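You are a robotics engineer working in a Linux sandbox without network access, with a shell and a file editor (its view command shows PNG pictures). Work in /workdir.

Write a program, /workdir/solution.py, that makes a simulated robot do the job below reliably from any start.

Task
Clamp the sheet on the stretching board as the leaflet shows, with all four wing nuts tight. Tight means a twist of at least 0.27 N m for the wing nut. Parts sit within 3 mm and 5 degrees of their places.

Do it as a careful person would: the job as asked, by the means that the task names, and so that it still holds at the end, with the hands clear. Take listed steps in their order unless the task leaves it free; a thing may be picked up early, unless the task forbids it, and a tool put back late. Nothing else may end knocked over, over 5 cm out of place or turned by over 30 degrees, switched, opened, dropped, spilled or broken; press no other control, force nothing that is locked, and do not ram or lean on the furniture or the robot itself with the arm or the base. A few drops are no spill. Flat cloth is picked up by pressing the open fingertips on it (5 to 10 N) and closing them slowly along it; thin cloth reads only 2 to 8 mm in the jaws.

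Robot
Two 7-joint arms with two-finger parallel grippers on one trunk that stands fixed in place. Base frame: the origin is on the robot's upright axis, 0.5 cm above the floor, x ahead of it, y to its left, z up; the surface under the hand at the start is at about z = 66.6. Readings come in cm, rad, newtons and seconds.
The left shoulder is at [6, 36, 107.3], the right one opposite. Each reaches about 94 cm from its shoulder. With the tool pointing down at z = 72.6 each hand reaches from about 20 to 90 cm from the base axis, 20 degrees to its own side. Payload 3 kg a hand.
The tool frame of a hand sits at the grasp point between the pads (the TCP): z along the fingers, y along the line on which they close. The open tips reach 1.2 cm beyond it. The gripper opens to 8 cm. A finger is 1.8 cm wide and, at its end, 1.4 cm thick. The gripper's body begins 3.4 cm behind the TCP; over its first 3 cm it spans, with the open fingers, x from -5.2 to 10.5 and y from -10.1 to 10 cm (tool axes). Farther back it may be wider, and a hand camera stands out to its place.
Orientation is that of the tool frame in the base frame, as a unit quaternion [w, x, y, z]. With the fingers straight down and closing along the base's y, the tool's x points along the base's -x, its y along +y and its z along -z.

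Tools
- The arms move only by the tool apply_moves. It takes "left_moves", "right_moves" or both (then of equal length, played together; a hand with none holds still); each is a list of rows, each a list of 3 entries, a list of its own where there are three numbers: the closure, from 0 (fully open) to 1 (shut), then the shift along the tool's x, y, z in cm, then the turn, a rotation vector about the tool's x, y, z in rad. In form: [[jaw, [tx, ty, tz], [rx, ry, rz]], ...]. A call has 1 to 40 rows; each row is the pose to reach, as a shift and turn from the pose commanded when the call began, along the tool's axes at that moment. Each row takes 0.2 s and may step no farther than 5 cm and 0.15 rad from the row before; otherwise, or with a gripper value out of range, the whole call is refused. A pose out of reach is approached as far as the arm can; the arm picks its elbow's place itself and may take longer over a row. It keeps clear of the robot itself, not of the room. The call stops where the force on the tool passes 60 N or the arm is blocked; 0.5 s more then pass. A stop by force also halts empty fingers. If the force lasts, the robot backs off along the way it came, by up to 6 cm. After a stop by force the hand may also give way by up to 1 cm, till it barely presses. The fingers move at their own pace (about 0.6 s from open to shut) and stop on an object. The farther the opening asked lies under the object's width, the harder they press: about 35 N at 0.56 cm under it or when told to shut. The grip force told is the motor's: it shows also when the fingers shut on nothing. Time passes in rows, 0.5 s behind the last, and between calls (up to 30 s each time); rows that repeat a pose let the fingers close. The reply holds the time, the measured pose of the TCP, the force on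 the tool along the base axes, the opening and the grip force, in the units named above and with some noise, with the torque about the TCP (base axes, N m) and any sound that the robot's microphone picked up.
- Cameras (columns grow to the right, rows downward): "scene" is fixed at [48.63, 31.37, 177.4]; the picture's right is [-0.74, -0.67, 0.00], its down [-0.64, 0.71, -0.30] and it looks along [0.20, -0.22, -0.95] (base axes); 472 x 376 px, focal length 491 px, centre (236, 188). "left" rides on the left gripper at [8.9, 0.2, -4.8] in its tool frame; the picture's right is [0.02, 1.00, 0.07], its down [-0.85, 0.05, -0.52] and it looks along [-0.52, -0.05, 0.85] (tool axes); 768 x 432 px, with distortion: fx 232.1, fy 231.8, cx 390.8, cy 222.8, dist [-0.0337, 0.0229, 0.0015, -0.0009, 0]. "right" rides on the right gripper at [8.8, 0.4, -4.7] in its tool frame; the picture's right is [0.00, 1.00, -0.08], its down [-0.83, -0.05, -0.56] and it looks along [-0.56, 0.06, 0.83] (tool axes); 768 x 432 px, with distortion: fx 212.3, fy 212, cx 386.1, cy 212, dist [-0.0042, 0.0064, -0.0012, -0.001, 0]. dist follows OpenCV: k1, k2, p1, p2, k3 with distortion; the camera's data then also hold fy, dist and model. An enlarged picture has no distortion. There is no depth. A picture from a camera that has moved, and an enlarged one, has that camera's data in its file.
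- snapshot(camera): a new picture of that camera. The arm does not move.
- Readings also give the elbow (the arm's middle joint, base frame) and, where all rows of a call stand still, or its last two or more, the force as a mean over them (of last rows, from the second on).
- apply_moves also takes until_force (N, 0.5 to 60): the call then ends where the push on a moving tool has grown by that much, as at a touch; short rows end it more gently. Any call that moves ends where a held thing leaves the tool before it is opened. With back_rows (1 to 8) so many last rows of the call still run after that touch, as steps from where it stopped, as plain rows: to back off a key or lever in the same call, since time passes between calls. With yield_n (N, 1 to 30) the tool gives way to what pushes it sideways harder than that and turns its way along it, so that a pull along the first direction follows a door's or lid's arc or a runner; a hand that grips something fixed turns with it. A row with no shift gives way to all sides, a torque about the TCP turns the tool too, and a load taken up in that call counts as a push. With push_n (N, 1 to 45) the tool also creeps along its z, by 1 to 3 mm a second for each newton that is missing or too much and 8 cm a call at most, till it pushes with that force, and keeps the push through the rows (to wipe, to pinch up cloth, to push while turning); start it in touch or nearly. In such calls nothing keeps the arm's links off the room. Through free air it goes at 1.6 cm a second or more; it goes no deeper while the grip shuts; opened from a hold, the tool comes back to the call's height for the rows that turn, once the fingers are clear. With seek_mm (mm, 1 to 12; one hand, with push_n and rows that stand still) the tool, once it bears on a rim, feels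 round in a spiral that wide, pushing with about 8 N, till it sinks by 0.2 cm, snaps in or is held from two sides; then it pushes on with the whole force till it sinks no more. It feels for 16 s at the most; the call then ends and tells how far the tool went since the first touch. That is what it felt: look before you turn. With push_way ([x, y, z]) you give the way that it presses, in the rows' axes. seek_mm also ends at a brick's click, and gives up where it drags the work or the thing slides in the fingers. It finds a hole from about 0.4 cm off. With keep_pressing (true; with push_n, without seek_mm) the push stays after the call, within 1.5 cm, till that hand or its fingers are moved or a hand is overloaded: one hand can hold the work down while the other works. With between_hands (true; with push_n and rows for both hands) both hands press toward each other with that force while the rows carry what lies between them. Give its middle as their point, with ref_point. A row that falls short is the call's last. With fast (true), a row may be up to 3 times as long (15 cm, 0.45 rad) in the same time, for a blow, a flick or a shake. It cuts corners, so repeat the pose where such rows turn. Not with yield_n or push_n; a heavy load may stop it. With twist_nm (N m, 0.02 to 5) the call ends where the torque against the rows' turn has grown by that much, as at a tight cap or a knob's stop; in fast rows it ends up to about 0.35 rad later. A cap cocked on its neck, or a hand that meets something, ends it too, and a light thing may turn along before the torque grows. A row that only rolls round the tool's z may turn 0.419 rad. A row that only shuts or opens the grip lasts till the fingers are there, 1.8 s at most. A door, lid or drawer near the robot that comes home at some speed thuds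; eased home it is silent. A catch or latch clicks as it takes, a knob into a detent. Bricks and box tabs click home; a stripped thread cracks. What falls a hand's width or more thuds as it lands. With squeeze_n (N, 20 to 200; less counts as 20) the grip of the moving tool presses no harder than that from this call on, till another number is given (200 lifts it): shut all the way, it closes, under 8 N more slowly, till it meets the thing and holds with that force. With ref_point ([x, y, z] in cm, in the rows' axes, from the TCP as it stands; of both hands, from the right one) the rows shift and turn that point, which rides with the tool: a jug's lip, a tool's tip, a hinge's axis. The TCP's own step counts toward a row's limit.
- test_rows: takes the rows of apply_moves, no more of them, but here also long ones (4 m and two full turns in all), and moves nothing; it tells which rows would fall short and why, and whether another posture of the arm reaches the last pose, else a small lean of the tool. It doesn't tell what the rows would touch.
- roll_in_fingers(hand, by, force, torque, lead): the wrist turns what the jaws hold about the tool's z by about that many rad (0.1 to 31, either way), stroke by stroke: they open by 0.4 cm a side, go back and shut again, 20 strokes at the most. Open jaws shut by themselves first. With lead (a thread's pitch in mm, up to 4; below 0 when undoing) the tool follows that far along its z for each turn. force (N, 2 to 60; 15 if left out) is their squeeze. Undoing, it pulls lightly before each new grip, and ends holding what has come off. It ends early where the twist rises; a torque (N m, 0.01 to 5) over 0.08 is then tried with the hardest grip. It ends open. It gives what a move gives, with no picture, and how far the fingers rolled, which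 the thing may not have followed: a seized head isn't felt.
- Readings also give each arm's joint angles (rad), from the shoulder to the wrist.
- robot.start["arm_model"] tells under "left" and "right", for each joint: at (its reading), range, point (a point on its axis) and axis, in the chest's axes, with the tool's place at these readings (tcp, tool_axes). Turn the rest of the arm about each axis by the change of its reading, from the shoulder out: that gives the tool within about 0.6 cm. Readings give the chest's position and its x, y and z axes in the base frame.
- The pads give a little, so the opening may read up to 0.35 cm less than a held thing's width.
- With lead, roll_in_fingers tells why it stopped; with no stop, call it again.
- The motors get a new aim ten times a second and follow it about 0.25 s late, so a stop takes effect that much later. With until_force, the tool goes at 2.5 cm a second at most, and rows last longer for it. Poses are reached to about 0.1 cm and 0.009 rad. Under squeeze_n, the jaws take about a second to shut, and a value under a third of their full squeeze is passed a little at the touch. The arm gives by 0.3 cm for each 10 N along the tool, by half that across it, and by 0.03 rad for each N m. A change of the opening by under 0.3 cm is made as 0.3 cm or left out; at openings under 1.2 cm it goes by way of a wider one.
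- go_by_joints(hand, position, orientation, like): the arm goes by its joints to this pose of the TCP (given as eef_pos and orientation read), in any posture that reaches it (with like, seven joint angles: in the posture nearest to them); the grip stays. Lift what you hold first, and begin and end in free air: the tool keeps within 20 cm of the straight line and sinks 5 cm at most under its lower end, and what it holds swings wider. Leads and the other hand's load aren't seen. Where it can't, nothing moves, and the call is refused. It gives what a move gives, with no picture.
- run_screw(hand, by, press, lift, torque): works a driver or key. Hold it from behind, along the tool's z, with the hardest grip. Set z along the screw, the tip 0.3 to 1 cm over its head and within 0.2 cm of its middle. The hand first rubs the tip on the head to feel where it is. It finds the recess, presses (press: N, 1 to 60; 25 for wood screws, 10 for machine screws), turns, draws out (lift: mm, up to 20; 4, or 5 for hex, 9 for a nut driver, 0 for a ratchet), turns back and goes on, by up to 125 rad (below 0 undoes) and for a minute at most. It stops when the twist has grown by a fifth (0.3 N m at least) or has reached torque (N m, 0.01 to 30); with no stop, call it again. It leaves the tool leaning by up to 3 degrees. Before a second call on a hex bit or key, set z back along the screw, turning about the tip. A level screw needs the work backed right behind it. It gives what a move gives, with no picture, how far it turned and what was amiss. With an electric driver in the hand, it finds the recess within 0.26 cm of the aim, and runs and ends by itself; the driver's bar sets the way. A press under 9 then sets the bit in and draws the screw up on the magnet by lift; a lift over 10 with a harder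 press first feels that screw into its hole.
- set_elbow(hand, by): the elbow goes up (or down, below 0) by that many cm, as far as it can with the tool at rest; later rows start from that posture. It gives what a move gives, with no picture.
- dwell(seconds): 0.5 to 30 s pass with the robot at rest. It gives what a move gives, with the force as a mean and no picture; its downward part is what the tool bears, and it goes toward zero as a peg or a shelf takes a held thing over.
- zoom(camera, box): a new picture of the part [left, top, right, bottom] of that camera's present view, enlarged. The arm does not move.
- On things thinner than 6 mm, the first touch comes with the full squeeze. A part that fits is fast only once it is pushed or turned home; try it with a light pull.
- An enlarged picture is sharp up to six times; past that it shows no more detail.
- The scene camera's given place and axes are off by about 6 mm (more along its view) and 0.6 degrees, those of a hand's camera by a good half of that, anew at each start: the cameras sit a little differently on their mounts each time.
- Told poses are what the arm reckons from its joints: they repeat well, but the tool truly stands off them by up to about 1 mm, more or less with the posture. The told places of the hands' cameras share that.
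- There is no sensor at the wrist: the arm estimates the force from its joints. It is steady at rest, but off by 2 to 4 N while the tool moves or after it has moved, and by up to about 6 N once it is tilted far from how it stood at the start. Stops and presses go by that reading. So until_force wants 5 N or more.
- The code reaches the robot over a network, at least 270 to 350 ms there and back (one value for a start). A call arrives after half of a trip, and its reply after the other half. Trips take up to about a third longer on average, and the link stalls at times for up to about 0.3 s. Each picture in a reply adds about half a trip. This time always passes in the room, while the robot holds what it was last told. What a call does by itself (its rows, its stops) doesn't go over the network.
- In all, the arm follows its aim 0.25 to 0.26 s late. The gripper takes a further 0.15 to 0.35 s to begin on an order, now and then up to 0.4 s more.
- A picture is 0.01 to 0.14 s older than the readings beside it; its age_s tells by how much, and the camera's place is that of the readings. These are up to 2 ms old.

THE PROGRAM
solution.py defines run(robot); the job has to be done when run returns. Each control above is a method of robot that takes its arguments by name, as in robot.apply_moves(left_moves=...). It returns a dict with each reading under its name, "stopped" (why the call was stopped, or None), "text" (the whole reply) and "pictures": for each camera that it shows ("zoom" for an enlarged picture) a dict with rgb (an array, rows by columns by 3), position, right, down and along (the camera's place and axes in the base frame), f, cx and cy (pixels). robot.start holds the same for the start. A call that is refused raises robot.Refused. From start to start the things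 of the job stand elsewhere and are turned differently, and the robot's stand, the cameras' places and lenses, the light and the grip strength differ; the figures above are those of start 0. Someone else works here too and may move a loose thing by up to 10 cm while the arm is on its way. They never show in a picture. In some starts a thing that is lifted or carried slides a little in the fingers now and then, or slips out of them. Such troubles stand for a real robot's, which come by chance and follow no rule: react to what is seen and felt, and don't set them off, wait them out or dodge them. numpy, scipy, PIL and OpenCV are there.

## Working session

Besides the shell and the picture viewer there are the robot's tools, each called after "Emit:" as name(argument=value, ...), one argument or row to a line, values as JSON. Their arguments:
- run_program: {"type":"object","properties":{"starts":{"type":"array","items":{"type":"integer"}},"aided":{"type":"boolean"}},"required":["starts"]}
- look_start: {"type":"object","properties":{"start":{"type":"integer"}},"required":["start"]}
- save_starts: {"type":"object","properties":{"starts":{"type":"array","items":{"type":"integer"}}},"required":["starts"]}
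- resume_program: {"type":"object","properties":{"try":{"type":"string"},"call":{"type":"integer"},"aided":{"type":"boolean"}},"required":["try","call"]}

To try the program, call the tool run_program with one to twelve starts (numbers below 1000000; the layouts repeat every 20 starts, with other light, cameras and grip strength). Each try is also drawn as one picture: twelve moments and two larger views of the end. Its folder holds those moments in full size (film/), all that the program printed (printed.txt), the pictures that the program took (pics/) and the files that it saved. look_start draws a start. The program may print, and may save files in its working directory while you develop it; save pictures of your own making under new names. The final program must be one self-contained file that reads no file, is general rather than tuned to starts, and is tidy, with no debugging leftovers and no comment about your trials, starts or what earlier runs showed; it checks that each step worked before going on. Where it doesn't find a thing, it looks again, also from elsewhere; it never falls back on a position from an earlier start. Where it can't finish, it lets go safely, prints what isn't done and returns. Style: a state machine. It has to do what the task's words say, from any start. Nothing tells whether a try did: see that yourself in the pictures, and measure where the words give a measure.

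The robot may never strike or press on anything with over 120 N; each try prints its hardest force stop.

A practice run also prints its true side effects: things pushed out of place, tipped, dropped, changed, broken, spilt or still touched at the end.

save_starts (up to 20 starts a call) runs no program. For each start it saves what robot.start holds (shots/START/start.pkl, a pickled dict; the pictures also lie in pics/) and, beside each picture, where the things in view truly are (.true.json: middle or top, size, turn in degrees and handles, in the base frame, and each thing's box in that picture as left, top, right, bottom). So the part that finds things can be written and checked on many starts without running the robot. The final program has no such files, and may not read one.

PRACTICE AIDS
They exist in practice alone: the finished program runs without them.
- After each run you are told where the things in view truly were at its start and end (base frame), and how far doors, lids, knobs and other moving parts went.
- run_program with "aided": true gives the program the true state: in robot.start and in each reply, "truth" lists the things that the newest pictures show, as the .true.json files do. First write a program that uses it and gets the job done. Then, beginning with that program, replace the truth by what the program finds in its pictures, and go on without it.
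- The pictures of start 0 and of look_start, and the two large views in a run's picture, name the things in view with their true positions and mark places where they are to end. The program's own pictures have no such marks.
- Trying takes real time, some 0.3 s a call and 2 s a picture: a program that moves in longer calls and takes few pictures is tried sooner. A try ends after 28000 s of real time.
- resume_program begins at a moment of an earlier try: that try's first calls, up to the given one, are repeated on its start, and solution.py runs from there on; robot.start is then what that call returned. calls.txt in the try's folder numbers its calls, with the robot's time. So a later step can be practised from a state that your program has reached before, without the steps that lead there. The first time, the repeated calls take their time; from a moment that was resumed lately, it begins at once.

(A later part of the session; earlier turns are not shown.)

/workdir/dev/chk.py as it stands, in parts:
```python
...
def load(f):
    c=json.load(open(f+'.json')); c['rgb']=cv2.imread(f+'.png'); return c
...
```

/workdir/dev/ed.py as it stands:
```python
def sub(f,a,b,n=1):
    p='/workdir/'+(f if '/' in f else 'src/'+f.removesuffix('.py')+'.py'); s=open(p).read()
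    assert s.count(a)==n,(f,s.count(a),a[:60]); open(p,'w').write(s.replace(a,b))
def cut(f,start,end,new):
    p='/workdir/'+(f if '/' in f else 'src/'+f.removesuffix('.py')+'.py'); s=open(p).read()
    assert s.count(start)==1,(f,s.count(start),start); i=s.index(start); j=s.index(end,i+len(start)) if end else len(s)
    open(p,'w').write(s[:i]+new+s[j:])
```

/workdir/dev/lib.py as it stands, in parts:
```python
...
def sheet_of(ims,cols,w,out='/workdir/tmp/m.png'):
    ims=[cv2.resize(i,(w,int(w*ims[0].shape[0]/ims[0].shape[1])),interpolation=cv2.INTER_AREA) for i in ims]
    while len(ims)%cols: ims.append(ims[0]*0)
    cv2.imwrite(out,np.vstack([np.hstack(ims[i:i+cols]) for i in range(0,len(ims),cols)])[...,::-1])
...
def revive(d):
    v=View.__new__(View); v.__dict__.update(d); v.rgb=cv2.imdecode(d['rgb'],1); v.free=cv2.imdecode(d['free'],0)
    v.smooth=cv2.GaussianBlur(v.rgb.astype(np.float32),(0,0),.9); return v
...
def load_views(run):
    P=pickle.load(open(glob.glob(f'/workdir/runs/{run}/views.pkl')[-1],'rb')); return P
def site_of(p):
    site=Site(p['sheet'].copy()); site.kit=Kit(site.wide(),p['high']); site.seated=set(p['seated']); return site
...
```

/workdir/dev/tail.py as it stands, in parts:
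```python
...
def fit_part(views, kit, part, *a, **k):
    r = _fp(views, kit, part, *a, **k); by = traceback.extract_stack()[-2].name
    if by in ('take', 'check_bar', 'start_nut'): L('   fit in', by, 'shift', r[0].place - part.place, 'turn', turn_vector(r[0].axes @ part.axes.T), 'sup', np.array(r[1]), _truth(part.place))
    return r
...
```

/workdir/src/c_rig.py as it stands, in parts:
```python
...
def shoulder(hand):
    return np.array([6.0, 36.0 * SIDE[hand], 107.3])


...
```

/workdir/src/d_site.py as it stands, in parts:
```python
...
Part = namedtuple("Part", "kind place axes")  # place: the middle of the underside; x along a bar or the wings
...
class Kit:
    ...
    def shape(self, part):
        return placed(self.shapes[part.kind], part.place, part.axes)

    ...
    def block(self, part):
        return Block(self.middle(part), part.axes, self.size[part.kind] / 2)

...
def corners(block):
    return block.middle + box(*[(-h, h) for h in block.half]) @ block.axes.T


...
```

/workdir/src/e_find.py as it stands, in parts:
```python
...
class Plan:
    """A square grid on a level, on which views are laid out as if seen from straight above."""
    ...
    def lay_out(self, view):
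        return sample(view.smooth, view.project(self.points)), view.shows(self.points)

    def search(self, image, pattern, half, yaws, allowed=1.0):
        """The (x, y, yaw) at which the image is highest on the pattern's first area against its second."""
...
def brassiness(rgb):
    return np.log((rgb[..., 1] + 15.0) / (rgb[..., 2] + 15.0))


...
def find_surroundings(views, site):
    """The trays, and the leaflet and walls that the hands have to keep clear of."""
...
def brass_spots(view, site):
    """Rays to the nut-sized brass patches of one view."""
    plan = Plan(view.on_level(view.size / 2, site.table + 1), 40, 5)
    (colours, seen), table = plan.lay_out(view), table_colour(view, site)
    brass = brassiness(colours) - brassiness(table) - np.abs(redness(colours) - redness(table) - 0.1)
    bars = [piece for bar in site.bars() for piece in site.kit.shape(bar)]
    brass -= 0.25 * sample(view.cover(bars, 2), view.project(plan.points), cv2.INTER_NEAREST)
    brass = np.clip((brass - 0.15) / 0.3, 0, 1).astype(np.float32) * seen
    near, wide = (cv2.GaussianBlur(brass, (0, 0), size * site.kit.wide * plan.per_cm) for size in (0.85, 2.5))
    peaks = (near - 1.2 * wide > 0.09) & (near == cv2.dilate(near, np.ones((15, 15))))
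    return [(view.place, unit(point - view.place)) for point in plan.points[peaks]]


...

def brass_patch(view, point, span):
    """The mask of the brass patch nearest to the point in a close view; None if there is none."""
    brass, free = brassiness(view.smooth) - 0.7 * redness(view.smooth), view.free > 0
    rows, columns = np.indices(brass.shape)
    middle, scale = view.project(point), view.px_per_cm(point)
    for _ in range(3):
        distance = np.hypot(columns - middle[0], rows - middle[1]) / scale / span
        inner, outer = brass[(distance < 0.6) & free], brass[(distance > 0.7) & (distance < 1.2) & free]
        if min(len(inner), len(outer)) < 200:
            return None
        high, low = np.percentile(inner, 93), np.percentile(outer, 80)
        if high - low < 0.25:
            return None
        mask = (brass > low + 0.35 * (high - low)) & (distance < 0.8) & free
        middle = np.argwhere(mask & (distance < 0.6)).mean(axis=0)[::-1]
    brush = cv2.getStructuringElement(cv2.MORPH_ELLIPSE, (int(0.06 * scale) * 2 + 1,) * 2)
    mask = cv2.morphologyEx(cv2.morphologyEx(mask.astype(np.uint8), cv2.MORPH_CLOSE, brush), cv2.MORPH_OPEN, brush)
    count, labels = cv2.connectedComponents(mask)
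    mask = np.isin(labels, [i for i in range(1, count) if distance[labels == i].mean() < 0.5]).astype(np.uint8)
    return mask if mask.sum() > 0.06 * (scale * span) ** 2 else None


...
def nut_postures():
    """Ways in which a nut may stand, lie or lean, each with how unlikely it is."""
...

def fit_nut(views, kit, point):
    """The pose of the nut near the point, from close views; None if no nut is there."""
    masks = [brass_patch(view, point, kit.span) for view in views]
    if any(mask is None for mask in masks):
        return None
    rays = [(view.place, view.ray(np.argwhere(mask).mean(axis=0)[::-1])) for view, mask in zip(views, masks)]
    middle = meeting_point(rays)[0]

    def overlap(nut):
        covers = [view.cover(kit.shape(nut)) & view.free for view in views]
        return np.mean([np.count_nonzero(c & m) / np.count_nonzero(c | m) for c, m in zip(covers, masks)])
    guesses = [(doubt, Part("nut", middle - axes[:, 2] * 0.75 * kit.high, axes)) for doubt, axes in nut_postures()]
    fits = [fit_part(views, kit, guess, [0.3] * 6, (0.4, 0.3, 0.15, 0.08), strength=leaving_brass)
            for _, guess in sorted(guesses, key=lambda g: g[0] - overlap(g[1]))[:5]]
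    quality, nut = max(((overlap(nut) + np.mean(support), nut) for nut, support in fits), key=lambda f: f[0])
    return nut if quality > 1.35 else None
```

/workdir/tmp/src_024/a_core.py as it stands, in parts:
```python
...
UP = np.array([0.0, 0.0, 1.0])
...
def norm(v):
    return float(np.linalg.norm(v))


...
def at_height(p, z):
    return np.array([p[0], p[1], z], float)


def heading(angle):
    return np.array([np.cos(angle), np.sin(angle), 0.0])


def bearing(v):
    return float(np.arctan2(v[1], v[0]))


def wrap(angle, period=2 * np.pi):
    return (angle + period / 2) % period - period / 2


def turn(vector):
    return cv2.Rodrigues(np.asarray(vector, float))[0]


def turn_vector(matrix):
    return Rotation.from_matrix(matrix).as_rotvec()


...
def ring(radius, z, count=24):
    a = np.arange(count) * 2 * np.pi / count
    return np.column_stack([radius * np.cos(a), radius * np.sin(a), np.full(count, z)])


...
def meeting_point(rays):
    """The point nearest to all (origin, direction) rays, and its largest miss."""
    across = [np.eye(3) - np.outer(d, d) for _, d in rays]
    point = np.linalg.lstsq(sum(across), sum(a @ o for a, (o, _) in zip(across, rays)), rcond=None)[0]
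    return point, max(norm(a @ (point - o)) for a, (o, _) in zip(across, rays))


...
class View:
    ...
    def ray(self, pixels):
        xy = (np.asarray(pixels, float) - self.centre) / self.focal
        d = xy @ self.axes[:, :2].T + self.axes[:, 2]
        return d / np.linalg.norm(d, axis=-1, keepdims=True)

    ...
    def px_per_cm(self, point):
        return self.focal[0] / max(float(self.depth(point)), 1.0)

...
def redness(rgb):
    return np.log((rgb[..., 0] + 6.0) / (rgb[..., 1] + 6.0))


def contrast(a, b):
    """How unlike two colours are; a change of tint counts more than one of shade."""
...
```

```bash
cd /workdir && cat > tmp/t6.py <<'E'
exec(open('dev/lib.py').read())
st=pickle.load(open('shots/0/start.pkl','rb')); M=st['arm_model']; C=np.array([0,0,107.3])
def fk(h,q):
    m=M[h]; R=np.eye(3); t=C.copy(); pts=[]; axs=[]
    for a,p,w,qq in zip(m['at'],m['point'],m['axis'],q):
        pts.append(t+R@p); axs.append(R@w); T=turn(np.array(w)*(qq-a)); t=t+R@(p-T@p); R=R@T
    return t+R@m['tcp'],R@np.array(m['tool_axes']).T,np.array(pts),np.array(axs)
def ik(h,q,P,A,W,g,q0):
    q=np.array(q,float)
    for it in range(3):
        p,R,pts,axs=fk(h,q); J=np.vstack([np.cross(axs,p-pts).T/100,axs.T]); e=np.r_[(P-p)/100,turn_vector(A@R.T)]
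        Ji=W[:,None]*J.T@np.linalg.inv(J*W@J.T+1e-5*np.eye(6)); q=q+Ji@e+(np.eye(7)-Ji@J)@(q0-q)*g*(it==0)
    return q
data=[]
for run in ('026_start178','026_start163'):
    last={}
    for c,h,p,ax,q,e,rows,clk in pickle.load(open(f'runs/{run}/arm.pkl','rb')):
        if h in last:
            p0,a0,q0=last[h]
            if len(rows)>6 and norm(p0+a0@rows[-1][1]-p)<.5 and norm(p-p0)>8: data.append((c,h,q0,[(p0+a0@r[1],a0@turn(r[2])) for r in rows],q,e))
        last[h]=(p,ax,q)
print(len(data),M['right']['range'][6])
for g in (0,.01,.03):
    E=[];D=[]
    for c,h,q0,poses,q1,e in data:
        q=q0
        for P,A in poses: q=ik(h,q,P,A,np.ones(7),g,np.mean(M[h]['range'],axis=1))
        E.append(norm(fk(h,q)[2][3]-e)); D.append(abs(q[2]-q1[2]))
    print(g,np.percentile(E,[50,75,90,97]),np.percentile(D,[50,75,90,97]))
E
python3 tmp/t6.py
```

```text
367 [-3.64774, 2.07694]
0 [ 0.134  0.265  0.56  13.382] [0.008 0.018 0.053 0.674]
0.01 [0.291 0.885 2.349 6.343] [0.019 0.051 0.122 0.261]
0.03 [ 0.778  2.26   5.99  17.118] [0.06  0.14  0.293 0.888]
```

```bash
cd /workdir && grep -E "measure_nut|loose \[|put_down -> \(|!! [a-z_]+ " runs/026_start170/log.txt | awk '$1>1000 && $1<1500' | sed -e "s/[{}']//g;s/  */ /g" | cut -c1-170 | head -24; cat > tmp/t5.py <<'E'
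exec(open('dev/lib.py').read())
import re
ims=[]
for run in ('026_start168','026_start170'):
    P=load_views(run); c=[int(x) for x in re.findall(r'#(\d+) +measure_nut -> None',open(f'runs/{run}/log.txt').read())]; print(c)
    c=[x for x in c if x>450][0]
    ims+=[revive(p['view']).rgb for p in P if p['call']<=c][-4:]
P=load_views('026_start172'); ims+=[revive(p['view']).rgb for p in P[:8]]
sheet_of(ims,4,380)
E
python3 tmp/t5.py
```

```text
1004.4 #456 !! hold_spot the other hand finds no place to hold the board
1004.4 #456 !! hold_board the other hand finds no place to hold the board
1004.4 #456 !! start_nut the other hand finds no place to hold the board
1004.4 #457 put_down -> ([58.9 18.82 77.72], yaw -0.26 pitch -0.01) 
1063.4 #484 loose [(nut, [61.6, -11.5, 74.5]), (nut, [46.8, 53.1, 74.5]), (nut, [84.6, -47.5, 73.9])] table 73.89
1073.0 #488 measure_nut -> nut[ 61.88 -10.78 75.19] x[ 0.96 -0.16 0.25] z[-0.18 -0.98 0.05] TRUE [61.7, -11.7, 75.2] y-10.0 t90
1088.5 #496 put_down -> ([58.46 19.3 77.46], yaw 2.36 pitch 0.80) 
1116.6 #506 measure_nut -> nut[58.61 19.12 77.17] x[0.47 0.84 0.27] z[ 0.25 -0.42 0.87] TRUE [58.9, 18.7, 78.0] y59.0 t28
1129.4 #514 put_down -> ([58.85 18.73 77.85], yaw -0.26 pitch -0.34) 
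1143.8 #523 measure_nut -> nut[59.07 19.09 75.88] x[-0.07 1. 0. ] z[ 0. -0. 1.] TRUE [59.1, 19.1, 76.8] y-87.0 t0
1172.6 #553 !! hold_spot the other hand finds no place to hold the board
1172.6 #553 !! hold_board the other hand finds no place to hold the board
1172.6 #553 !! start_nut the other hand finds no place to hold the board
1172.6 #554 put_down -> ([58.94 18.73 77.71], yaw -0.26 pitch -0.00) 
1231.1 #581 loose [(nut, [56.6, 19.0, 75.9]), (nut, [46.8, 53.1, 74.5]), (nut, [85.1, -48.0, 73.9])] table 73.89
1255.0 #590 measure_nut -> None TRUE [56.4, 19.3, 76.5] y90.0 t119
1255.0 #590 !! plan_nut the wing nut has gone from the board
1297.0 #610 loose [(nut, [46.7, 52.9, 74.5]), (nut, [56.4, 19.0, 75.9]), (nut, [84.3, -47.1, 75.4])] table 73.89
1321.0 #619 measure_nut -> nut[57.2 19.32 77.01] x[-0.04 -1. 0.06] z[-0.86 -0. -0.51] TRUE [56.4, 19.3, 76.5] y90.0 t119
1335.1 #627 put_down -> ([58.96 18.87 77.23], yaw -0.00 pitch 0.54) 
1350.1 #636 measure_nut -> nut[59.92 18.94 78. ] x[ 0.05 -1. -0.01] z[-1. -0.05 0.02] TRUE [59.0, 18.9, 78.0] y91.0 t90
1365.0 #644 put_down -> ([59.27 18.81 77.36], yaw -0.26 pitch 0.80) 
1388.5 #657 measure_nut -> None TRUE [59.0, 18.9, 78.3] y74.0 t24
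1388.5 #657 !! plan_nut the wing nut has gone from the board
[692, 720, 728, 736, 764, 772, 801, 809, 817, 825, 854, 862, 890, 898, 927, 935, 943, 951, 980, 988]
[590, 657, 703, 731, 760, 789, 817, 826]
```

View /workdir/tmp/m.png

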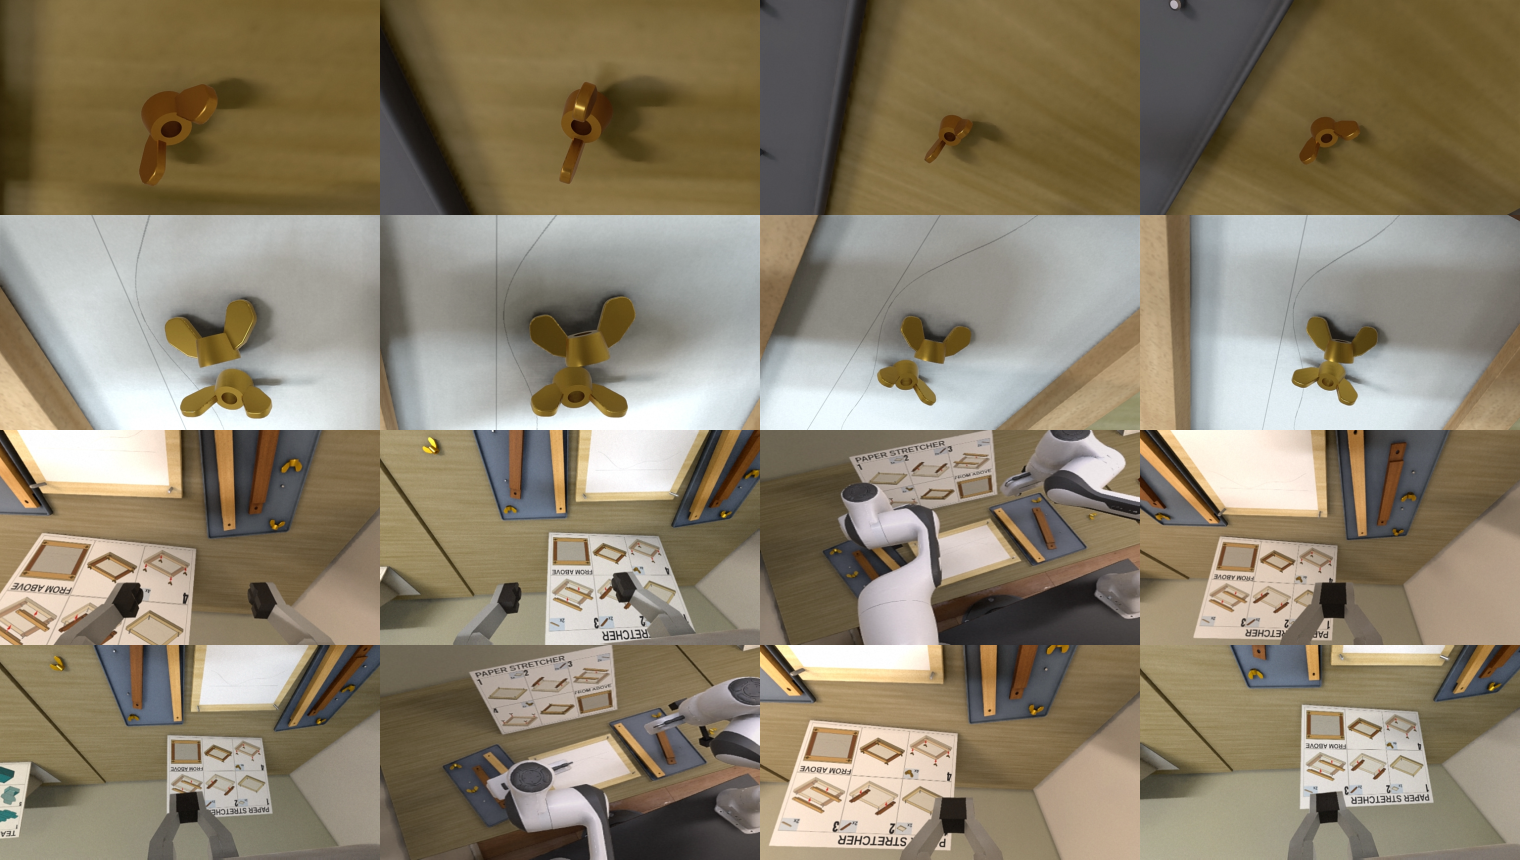

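```bash
cd /workdir && sed -n 1,62p src/b_sheet.py; grep -n -A6 -E "^def (warmth|redness|contrast)" src/a_core.py | grep -v '^[0-9]*-$'; sed -n '/^def fit_outline/,$p' src/a_core.py
```

```text
# ------------------------------------------------------------------ the sheet, and the cameras' true mounts

SHEET = np.array([22.05, 15.45])  # at scale 1, as are the other sizes of the kit
PAD_FACE = box([0.9], [-0.83, 0.83], [-0.6, 0.93])  # the black side of the shut pads, in tool axes


def sheet_shape(x):
    """x: middle (3), yaw of the long side, length, width."""
    return placed([box([-x[4] / 2, x[4] / 2], [-x[5] / 2, x[5] / 2], [0])], x[:3], turn(UP * x[3]))


def spot_sheet(view):
    """The sheet in one view, its distance judged from its size; None if it isn't seen whole."""
    best, best_score = None, 0.0
    for image in (view.smooth[..., 2], -warmth(view.smooth), view.smooth[..., 2] - 250 * warmth(view.smooth)):
        for level in np.linspace(*np.percentile(image, [35, 99.7]), 16):
            mask = cv2.morphologyEx((image > level).astype(np.uint8) & view.free, cv2.MORPH_OPEN, np.ones((3, 3)))
            for contour in cv2.findContours(mask, cv2.RETR_LIST, cv2.CHAIN_APPROX_SIMPLE)[0]:
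                if cv2.contourArea(contour) < 900 or view.ray(contour[:, 0])[:, 2].max() > -0.2:
                    continue
                rim = (view.on_level(contour[:, 0], view.place[2] - 30.0) - view.place)[:, :2].astype(np.float32)
                middle, (a, b), angle = cv2.minAreaRect(rim)
                yaw = np.radians(angle) + (np.pi / 2 if b > a else 0.0)
                a, b = max(a, b), min(a, b)
                misshape = abs(np.log(a / b * SHEET[1] / SHEET[0])) + 1 - cv2.contourArea(rim) / (a * b)
                grow = 1.1 * np.sqrt(SHEET.prod() / (a * b))
                x = np.r_[view.place + grow * np.r_[middle, -30.0], yaw, grow * a, grow * b]
                if misshape > 0.2 or not (20 < x[0] < 110 and abs(x[1]) < 60 and 40 < x[2] < 115):
                    continue
                weights, _ = outline(view, sheet_shape(x), 4.0)
                inner, outer = (sample(view.smooth, view.project(weights @ sheet_shape(x + [0, 0, 0, 0, d, d])[0]))
                                for d in (-2.4, 1.8))
                framed = np.mean((warmth(outer) > warmth(inner) + 0.06) & (outer[:, 2] < inner[:, 2])
                                 & (outer[:, 0] > 0.6 * inner[:, 0]) & (outer[:, 1] < 1.1 * inner[:, 1]))
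                if framed > 0.7 and framed - 2 * misshape > best_score:
                    best, best_score = x, framed - 2 * misshape
    return best


def locate_sheet(sightings):
    """The sheet from two (view, spotted sheet) sightings that agree on it; None if no two do."""
    best, least = None, 1.0
    for pair in itertools.combinations(sightings, 2):
        rays = [(view.place, unit(x[:3] - view.place)) for view, x in pair]
        middle, miss = meeting_point(rays)
        near, far = [np.r_[middle, x[3], x[4:] * norm(middle - view.place) / norm(x[:3] - view.place)]
                     for view, x in sorted(pair, key=lambda seen: norm(middle - seen[0].place))]
        doubt = max(miss / 2.0, abs(np.log(near[4] / far[4])) / 0.12, abs(wrap(near[3] - far[3], np.pi)) / 0.15,
                    0.25 / max(norm(rays[0][1] - rays[1][1]), 1e-3))
        if doubt < least and 0.8 < near[4] / SHEET[0] < 1.45:
            best, least = near, doubt
    return best


def leaving_paper(view, sheet, reach):
    """An edge strength for the sheet's rim. In a wide search it ignores edges with wood on their inside."""
    if reach < 0.35:
        return to_warmer
    paper = np.median(warmth(sample(view.smooth, view.project(sheet[:3] + ring(5.0, 0)))))
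    return lambda inner, outer: (np.maximum(warmth(outer) - warmth(inner), 0)
154:def warmth(rgb):
155-    return np.log((rgb[..., 0] + 6.0) / (rgb[..., 2] + 6.0))
158:def redness(rgb):
159-    return np.log((rgb[..., 0] + 6.0) / (rgb[..., 1] + 6.0))
162:def contrast(a, b):
163-    """How unlike two colours are; a change of tint counts more than one of shade."""
164-    mean = 0.5 * (a + b) + 8.0
165-    level = np.linalg.norm(mean, axis=-1, keepdims=True)
166-    step = (b - a) / level
167-    shade = np.sum(step * mean / level, axis=-1) ** 2
168-    return np.sqrt(shade + 9.0 * np.maximum(np.sum(step * step, axis=-1) - shade, 0.0))
def fit_outline(views, shape, guess, spread, reaches, **search):
    """Fit the parameters of shape() to the views. Reaches are in cm; also gives each view's support."""
    guess, spread = np.array(guess, float), np.array(spread, float)
    x = guess
    for reach in reaches:
        parts = shape(x)
        reach_px = [max(2.5, reach * view.px_per_cm(parts[0].mean(axis=0))) for view in views]
        edges = [Edges(view, parts, px, **search) for view, px in zip(views, reach_px)]

        def misses(y):
            moved = shape(y)
            return np.concatenate([e.misses(moved) for e in edges])
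        x = robust_fit(misses, x, guess, spread, max(0.7, 0.25 * np.mean(reach_px)))
    return x, [e.support(shape(x), 0.6 * px) for e, px in zip(edges, reach_px)]
```

```bash
cd /workdir && cat > tmp/e.py <<'E'
exec(open('dev/ed.py').read())
sub('e_find','''def brass_patch(view, point, span):
    """The mask of the brass patch nearest to the point in a close view; None if there is none."""
    brass, free = brassiness(view.smooth) - 0.7 * redness(view.smooth), view.free > 0
''','''def brass_patch(view, point, span, tint):
    """The mask of the patch near the point that has more of the tint than its surroundings; None if there is none."""
    brass, free = tint[0] * brassiness(view.smooth) + tint[1] * redness(view.smooth), view.free > 0
''')
cut('e_find','def fit_nut(',None,'''def match_nut(views, masks, kit, middle, alone):
    """The nut about that middle which fits the masks best, and how well. If not alone, they may hold a second one."""
    def overlap(nut):
        shares = []
        for view, mask in zip(views, masks):
            cover = view.cover(kit.shape(nut)) & view.free
            mask = mask if alone else mask & view.cover([corners(kit.block(nut))])
            shares.append(np.count_nonzero(cover & mask) / max(np.count_nonzero(cover | mask), 1))
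        return np.mean(shares)
    guesses = [(doubt, Part("nut", middle - axes[:, 2] * 0.75 * kit.high, axes)) for doubt, axes in nut_postures()]
    fits = [fit_part(views, kit, guess, [0.3] * 6, (0.4, 0.3, 0.15, 0.08), strength=leaving_brass)
            for _, guess in sorted(guesses, key=lambda g: g[0] - overlap(g[1]))[:5]]
    return max(((overlap(nut) + np.mean(support), nut) for nut, support in fits), key=lambda fit: fit[0])


def fit_nut(views, kit, point):
    """The pose of the nut near the point, from close views; None if no nut is there."""
    for tint in ((1.0, -0.7), (1.0, 1.0), (0.0, 2.0)):  # brass looks yellow, orange or red, as the light falls
        masks = [brass_patch(view, point, kit.span, tint) for view in views]
        if any(mask is None for mask in masks):
            continue
        rays = [(view.place, view.ray(np.argwhere(mask).mean(axis=0)[::-1])) for view, mask in zip(views, masks)]
        middle = meeting_point(rays)[0]
        quality, nut = match_nut(views, masks, kit, middle, True)
        if quality > 1.35:
            return nut
        if masks[0].sum() > 0.3 * (views[0].px_per_cm(middle) * kit.span) ** 2:
            quality, nut = max((match_nut(views, masks, kit, middle + shift, False) for shift in ring(1.1, 0, 8)),
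                               key=lambda fit: fit[0])
            if quality > 1.6:
                return nut
    return None
''')
sub('e_find','''    brass = brassiness(colours) - brassiness(table) - np.abs(redness(colours) - redness(table) - 0.1)
''','''    brass = brassiness(colours) - brassiness(table) - np.abs(redness(colours) - redness(table) - 0.1)
    on_sheet = seen & np.all(np.abs((plan.points - site.middle) @ turn(UP * site.sheet[3]))[..., :2] < site.sheet[4:] / 2 - 3, axis=2)
    if on_sheet.any():
        brass[on_sheet] = brassiness(colours[on_sheet]) - np.median(brassiness(colours[on_sheet]))
''')
E
python3 tmp/e.py; cat > tmp/t7.py <<'E'
exec(open('dev/lib.py').read())
_m=match_nut; Q=[]
def match_nut(*a):
    r=_m(*a); Q.append(round(float(r[0]),2)); return r
for f in sorted(sum([glob.glob('runs/'+a) for a in sys.argv[1:]],[])):
    P=[p for p in load_views(f.split('/')[1]) if 'measure_nut' in p['by']]; out=[]; t0=time.time(); seen=set()
    for a,b in zip(P[::2],P[1::2]):
        V=[revive(p['view']) for p in (a,b)]; s=site_of(a)
        pt=meeting_point([(v.place,v.ray(v.size/2)) for v in V])[0]
        T=min([t for t in a['truth'] if t['name'].endswith('nut')] or [dict(centre=[0,0,0],tilt=0)],key=lambda t:norm(t['centre']-pt))
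        there=norm(T['centre']-pt)<3.5
        key=(tuple(T['centre']),there,round(norm(V[0].place-pt)/3))
        if key in seen: continue
        seen.add(key); Q.clear(); n=fit_nut(V,s.kit,T['centre']+np.array([.3,-.3,.2]) if there else pt)
        if n is None: out.append(f"#{b['call']}MISS{Q[:1]}{max(Q,default=0)}" if there else f'none({max(Q,default=0)})')
        else:
            err=norm(s.kit.middle(n)-T['centre']); dt=abs(np.degrees(np.arccos(n.axes[2,2]))-T['tilt'])
            out.append(('%d'%(Q[0]*10) if len(Q)==1 else f"[{Q[0]}>{max(Q)}]")+(f"#{b['call']}ERR{err:.1f}/{dt:.0f}" if err>.45 or dt>12 else ''))
    print(f[-3:],' '.join(out),'%.0fs'%(time.time()-t0),flush=True)
E
(python3 tmp/t7.py '026_start16*' '024_start16*' > tmp/a.txt &  python3 tmp/t7.py '026_start17*' '024_start17*' > tmp/b.txt; wait; cat tmp/a.txt tmp/b.txt)
```

```text
160 19 18 18 18 19 18 18 19 19 17 19 19 19 18 5s
162 18 18 19 18 17 19 19 17 18 19 18 16 18 18 15 5s
164 19 18 18 19 19 18 18 18 19 18 19 18 19 16 5s
165 18 none(0) none(0) 18 18 19 18 18 18 17 none(0) none(0) 19 19 none(0) 18 19 none(0) 18 16 18 19 18 none(0) none(0) 7s
166 19 19 18 18 18 18 18 18 19 18 19 19 18 18 5s
161 19 18 17 19 19 18 19 18 19 19 4s
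163 18 19 17 18 19 18 17 18 19 17 18 4s
165 18 17 18 18 18 17 18 18 17 none(0) none(0) 15 18 19 17 none(0) none(0) 6s
167 19 19 18 18 18 18 16 18 17 17 18 17 18 18 16 5s
168 17 17 15 16 17 19 17 16 18 19 17 14 18 19 15 16 18 none(0) none(0) none(0) 7s
169 16 18 17 16 18 18 19 18 17 18 16 18 18 19 18 6s
170 19 18 17 17 #444MISS[]0 none(0) 16 19 17 18 19 18 17 none(0) none(0) #744MISS[]0 none(0.84) none(1.01) 17s
171 18 18 19 15 17 18 19 16 17 19 18 15 18 19 17 5s
173  0s
175 18 19 19 17 19 18 18 18 17 19 19 18 18 19 18 6s
176 19 18 18 18 18 19 18 18 18 17 18 18 17 4s
177 18 18 18 16 19 19 18 18 19 18 19 18 19 19 17 6s
179 19 19 19 17 19 18 19 19 19 18 19 18 19 18 18 19 19 17 6s
170 17 16 17 17 17 18 19 18 15 19 [0.74>1.9] 15 #653MISS[0.97]1.13 18 #699MISS[0.74]1.56 [0.8>1.61] none(1.12) 38s
172  0s
173 18 18 19 18 19 19 18 17 18 18 19 17 19 19 16 5s
174 18 18 17 19 16 19 18 19 18 18 18 17 18 19 18 18 19 18 6s
175 18 18 17 19 18 18 18 17 19 17 18 19 18 5s
178 none(0) none(0.6) none(0) 18 19 18 19 19 18 18 19 18 17 none(0) none(0) 19 17 17 8s
```

```bash
cd /workdir && cat > tmp/t8.py <<'E'
exec(open('dev/lib.py').read())
R={}
for f in sorted(glob.glob('runs/02[346]*')): R[int(f[-3:])]=f.split('/')[1]
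for n,run in sorted(R.items(),key=lambda r:r[0]%20):
    P=load_views(run); G=[p for p in P if 'survey_views' in p['by']][:8]
    if len(G)<8: continue
    s=site_of(G[0]); out=[]
    for V in ([p for p in P if 'find_board' in p['by'] and p['call']<G[0]['call']][:6],G):
        tr,sc=find_surroundings([revive(p['view']) for p in V],s)
        w=[(k[5:],'d%.0f'%((b.middle-s.middle)@b.axes[:,0]-5),'a%.2f'%wrap(bearing(b.axes[:,0])-np.pi/2-s.ahead,np.pi),'sh%.0f'%((b.middle-shoulder('left'))@b.axes[:,0]-5)) for k,b in sc.items() if k!='leaflet']
        out.append(' '.join(sum(w,()))+(' ' if 'leaflet' in sc else ' NOLEAF'))
    print(n,'%.2f'%s.ahead,'|'.join(out))
E
python3 tmp/t8.py | column -c 170
```

```text
bash: column: command not found
Exception ignored on flushing sys.stdout:
BrokenPipeError: [Errno 32] Broken pipe
```

```bash
cd /workdir && python3 tmp/t8.py | paste - - 
```

```text
140 -0.19 1 d56 a0.00 sh37 |1 d57 a0.00 sh38 	160 -0.19 1 d58 a0.04 sh35 |1 d57 a0.00 sh38 
141 0.14 1 d55 a0.00 sh30 |1 d56 a0.00 sh30 	161 0.14 1 d56 a0.00 sh31 |1 d56 a0.00 sh31 
142 0.60 1 d68 a-0.44 sh38 |1 d67 a-0.40 sh35 	162 0.60  | 
163 -0.16 1 d57 a-0.08 sh32 |1 d56 a-0.04 sh29 	144 0.05 1 d66 a0.00 sh36 | 
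164 0.06 1 d65 a0.00 sh35 |1 d65 a0.00 sh35 	145 -0.62 1 d63 a0.00 sh79 |1 d63 a0.00 sh79 
165 -0.62 1 d61 a0.00 sh77 |1 d62 a0.00 sh78 	146 -0.27  | 
166 -0.27 1 d59 a0.04 sh41 |1 d58 a0.04 sh41 	167 -0.13 1 d56 a0.04 sh29 |1 d56 a0.04 sh30 
148 0.02 1 d67 a0.12 sh22 |1 d67 a0.12 sh21 	168 0.01 1 d67 a0.12 sh22 |1 d67 a0.12 sh22 
169 -0.17 1 d67 a0.32 sh25 |1 d67 a0.32 sh26 	170 -0.23 1 d61 a0.36 sh37 |1 d60 a0.36 sh36 
151 -0.09 1 d62 a0.00 sh21 |1 d61 a0.00 sh21 	171 -0.09 1 d60 a-0.04 sh22 |1 d61 a0.00 sh21 
153 0.28 1 d60 a-0.08 sh37 |1 d60 a-0.08 sh37 	173 0.29 1 d60 a-0.08 sh36 |1 d61 a-0.08 sh37 
174 -0.07 1 d67 a0.12 sh28 |1 d67 a0.12 sh28 	175 0.24 1 d57 a-0.32 sh33 |1 d58 a-0.32 sh34 
156 0.10 1 d58 a0.00 sh24 |1 d59 a0.00 sh25 	176 0.10 1 d58 a0.00 sh24 |1 d59 a0.00 sh25 
157 -0.08 1 d56 a-0.12 sh33 |1 d56 a-0.08 sh31 	177 -0.08 1 d56 a-0.12 sh33 |1 d56 a-0.08 sh31 
178 -0.19 1 d56 a0.60 sh-2 NOLEAF| 	159 -0.32 1 d54 a-0.20 sh53 |1 d55 a-0.20 sh54 
179 -0.32 1 d56 a-0.20 sh54 |1 d56 a-0.20 sh54 	
```

```bash
cd /workdir && cat > tmp/t8.py <<'E'
exec(open('dev/lib.py').read())
R={}
for f in sorted(glob.glob('runs/02[346]*')): R[int(f[-3:])]=f.split('/')[1]
def line(length):
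    def pattern(u,v):
        return (np.abs(u)<.6)&(np.abs(v)<length/2),(u>3)&(u<20)&(np.abs(v)<length/2)
    return pattern
ims=[]
for n,run in sorted(R.items(),key=lambda r:r[0]%20):
    P=load_views(run); G=[p for p in P if 'survey_views' in p['by']][:8]
    if len(G)<8: continue
    site=site_of(G[0]); out=[]; plan=Plan(at_height(site.middle,site.table),85,2); S=np.zeros((2,)+plan.points.shape[:2])
    for p in G:
        v=revive(p['view']); c,seen=plan.lay_out(v)
        edge=np.maximum(*[contrast(np.roll(c,1,a),np.roll(c,-1,a)) for a in (0,1)])
        S+=np.array([seen,edge>.1])*seen*np.linalg.norm(plan.points-v.place,axis=2)**-3.
    E=(S[1])/(S[0]+1e-12); local=(plan.points-site.middle)@turn(UP*site.ahead)
    for side in (1,-1):
        x,score=plan.search(E,line(40),30,site.ahead+side*np.pi/2+np.arange(-.6,.61,.02),(np.abs(side*local[...,1]-62)<14)&(np.abs(local[...,0])<25))
        l=(plan.points-at_height(x,site.table))@turn(UP*x[2]); beyond=(l[...,0]>4)&(np.abs(l[...,1])<45)&(S[0]>0)
        out.append('d%.0f a%.2f s%.2f b%.2f'%((x-site.middle)@heading(x[2]),wrap(x[2]-np.pi/2-site.ahead,np.pi),score,E[beyond].mean()))
    if n in (178,162,146,144,165,171): ims.append(np.dstack([(E*255).astype(np.uint8)]*3))
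    print(n,'|'.join(out))
sheet_of(ims,6,260)
E
python3 tmp/t8.py | paste - -
```

```text
140 d57 a0.02 s1.00 b0.02|d57 a-0.02 s0.31 b0.22	160 d57 a-0.02 s1.00 b0.00|d56 a0.02 s0.31 b0.19
141 d56 a-0.04 s1.00 b0.01|d59 a-0.20 s0.26 b0.20	161 d56 a-0.02 s1.00 b0.02|d57 a-0.44 s0.26 b0.22
142 d67 a-0.40 s0.98 b0.03|d40 a-0.50 s0.36 b0.10	162 d67 a-0.40 s0.99 b0.02|d40 a-0.52 s0.38 b0.14
163 d57 a-0.10 s1.00 b0.02|d70 a-0.40 s0.32 b0.23	144 d66 a0.00 s0.98 b0.03|d64 a0.02 s0.95 b0.11
164 d65 a0.02 s0.99 b0.03|d64 a0.02 s0.93 b0.14	145 d63 a-0.02 s1.00 b0.00|d72 a-0.34 s0.42 b0.24
165 d63 a-0.02 s0.99 b0.00|d69 a-0.60 s0.38 b0.19	146 d59 a0.06 s1.00 b0.02|d63 a-0.58 s0.23 b0.17
166 d59 a0.06 s1.00 b0.02|d29 a0.58 s0.26 b0.16	167 d56 a0.04 s1.00 b0.01|d60 a0.04 s0.90 b0.17
148 d67 a0.14 s0.98 b0.03|d65 a0.12 s0.86 b0.15	168 d67 a0.16 s0.97 b0.04|d64 a0.12 s0.85 b0.15
169 d68 a0.32 s0.98 b0.03|d64 a0.32 s0.78 b0.19	170 d61 a0.40 s1.00 b0.02|d58 a0.36 s0.71 b0.17
151 d62 a0.00 s1.00 b0.03|d67 a0.02 s0.85 b0.15	171 d61 a0.00 s1.00 b0.03|d67 a0.02 s0.86 b0.15
153 d61 a-0.10 s1.00 b0.02|d47 a0.08 s0.74 b0.13	173 d61 a-0.08 s1.00 b0.02|d48 a0.08 s0.68 b0.13
174 d67 a0.12 s0.96 b0.04|d61 a0.12 s0.84 b0.16	175 d58 a-0.30 s1.00 b0.02|d78 a0.50 s0.31 b0.42
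156 d60 a-0.04 s1.00 b0.02|d54 a0.00 s0.86 b0.17	176 d60 a-0.04 s1.00 b0.02|d54 a0.00 s0.82 b0.20
157 d57 a-0.10 s1.00 b0.00|d58 a-0.08 s0.96 b0.12	177 d57 a-0.10 s1.00 b0.01|d59 a-0.06 s0.96 b0.13
178 d66 a0.28 s1.00 b0.02|d61 a0.20 s0.89 b0.10	159 d56 a-0.18 s1.00 b0.00|d64 a-0.16 s0.80 b0.23
179 d56 a-0.20 s1.00 b0.00|d63 a-0.18 s0.86 b0.22	
```

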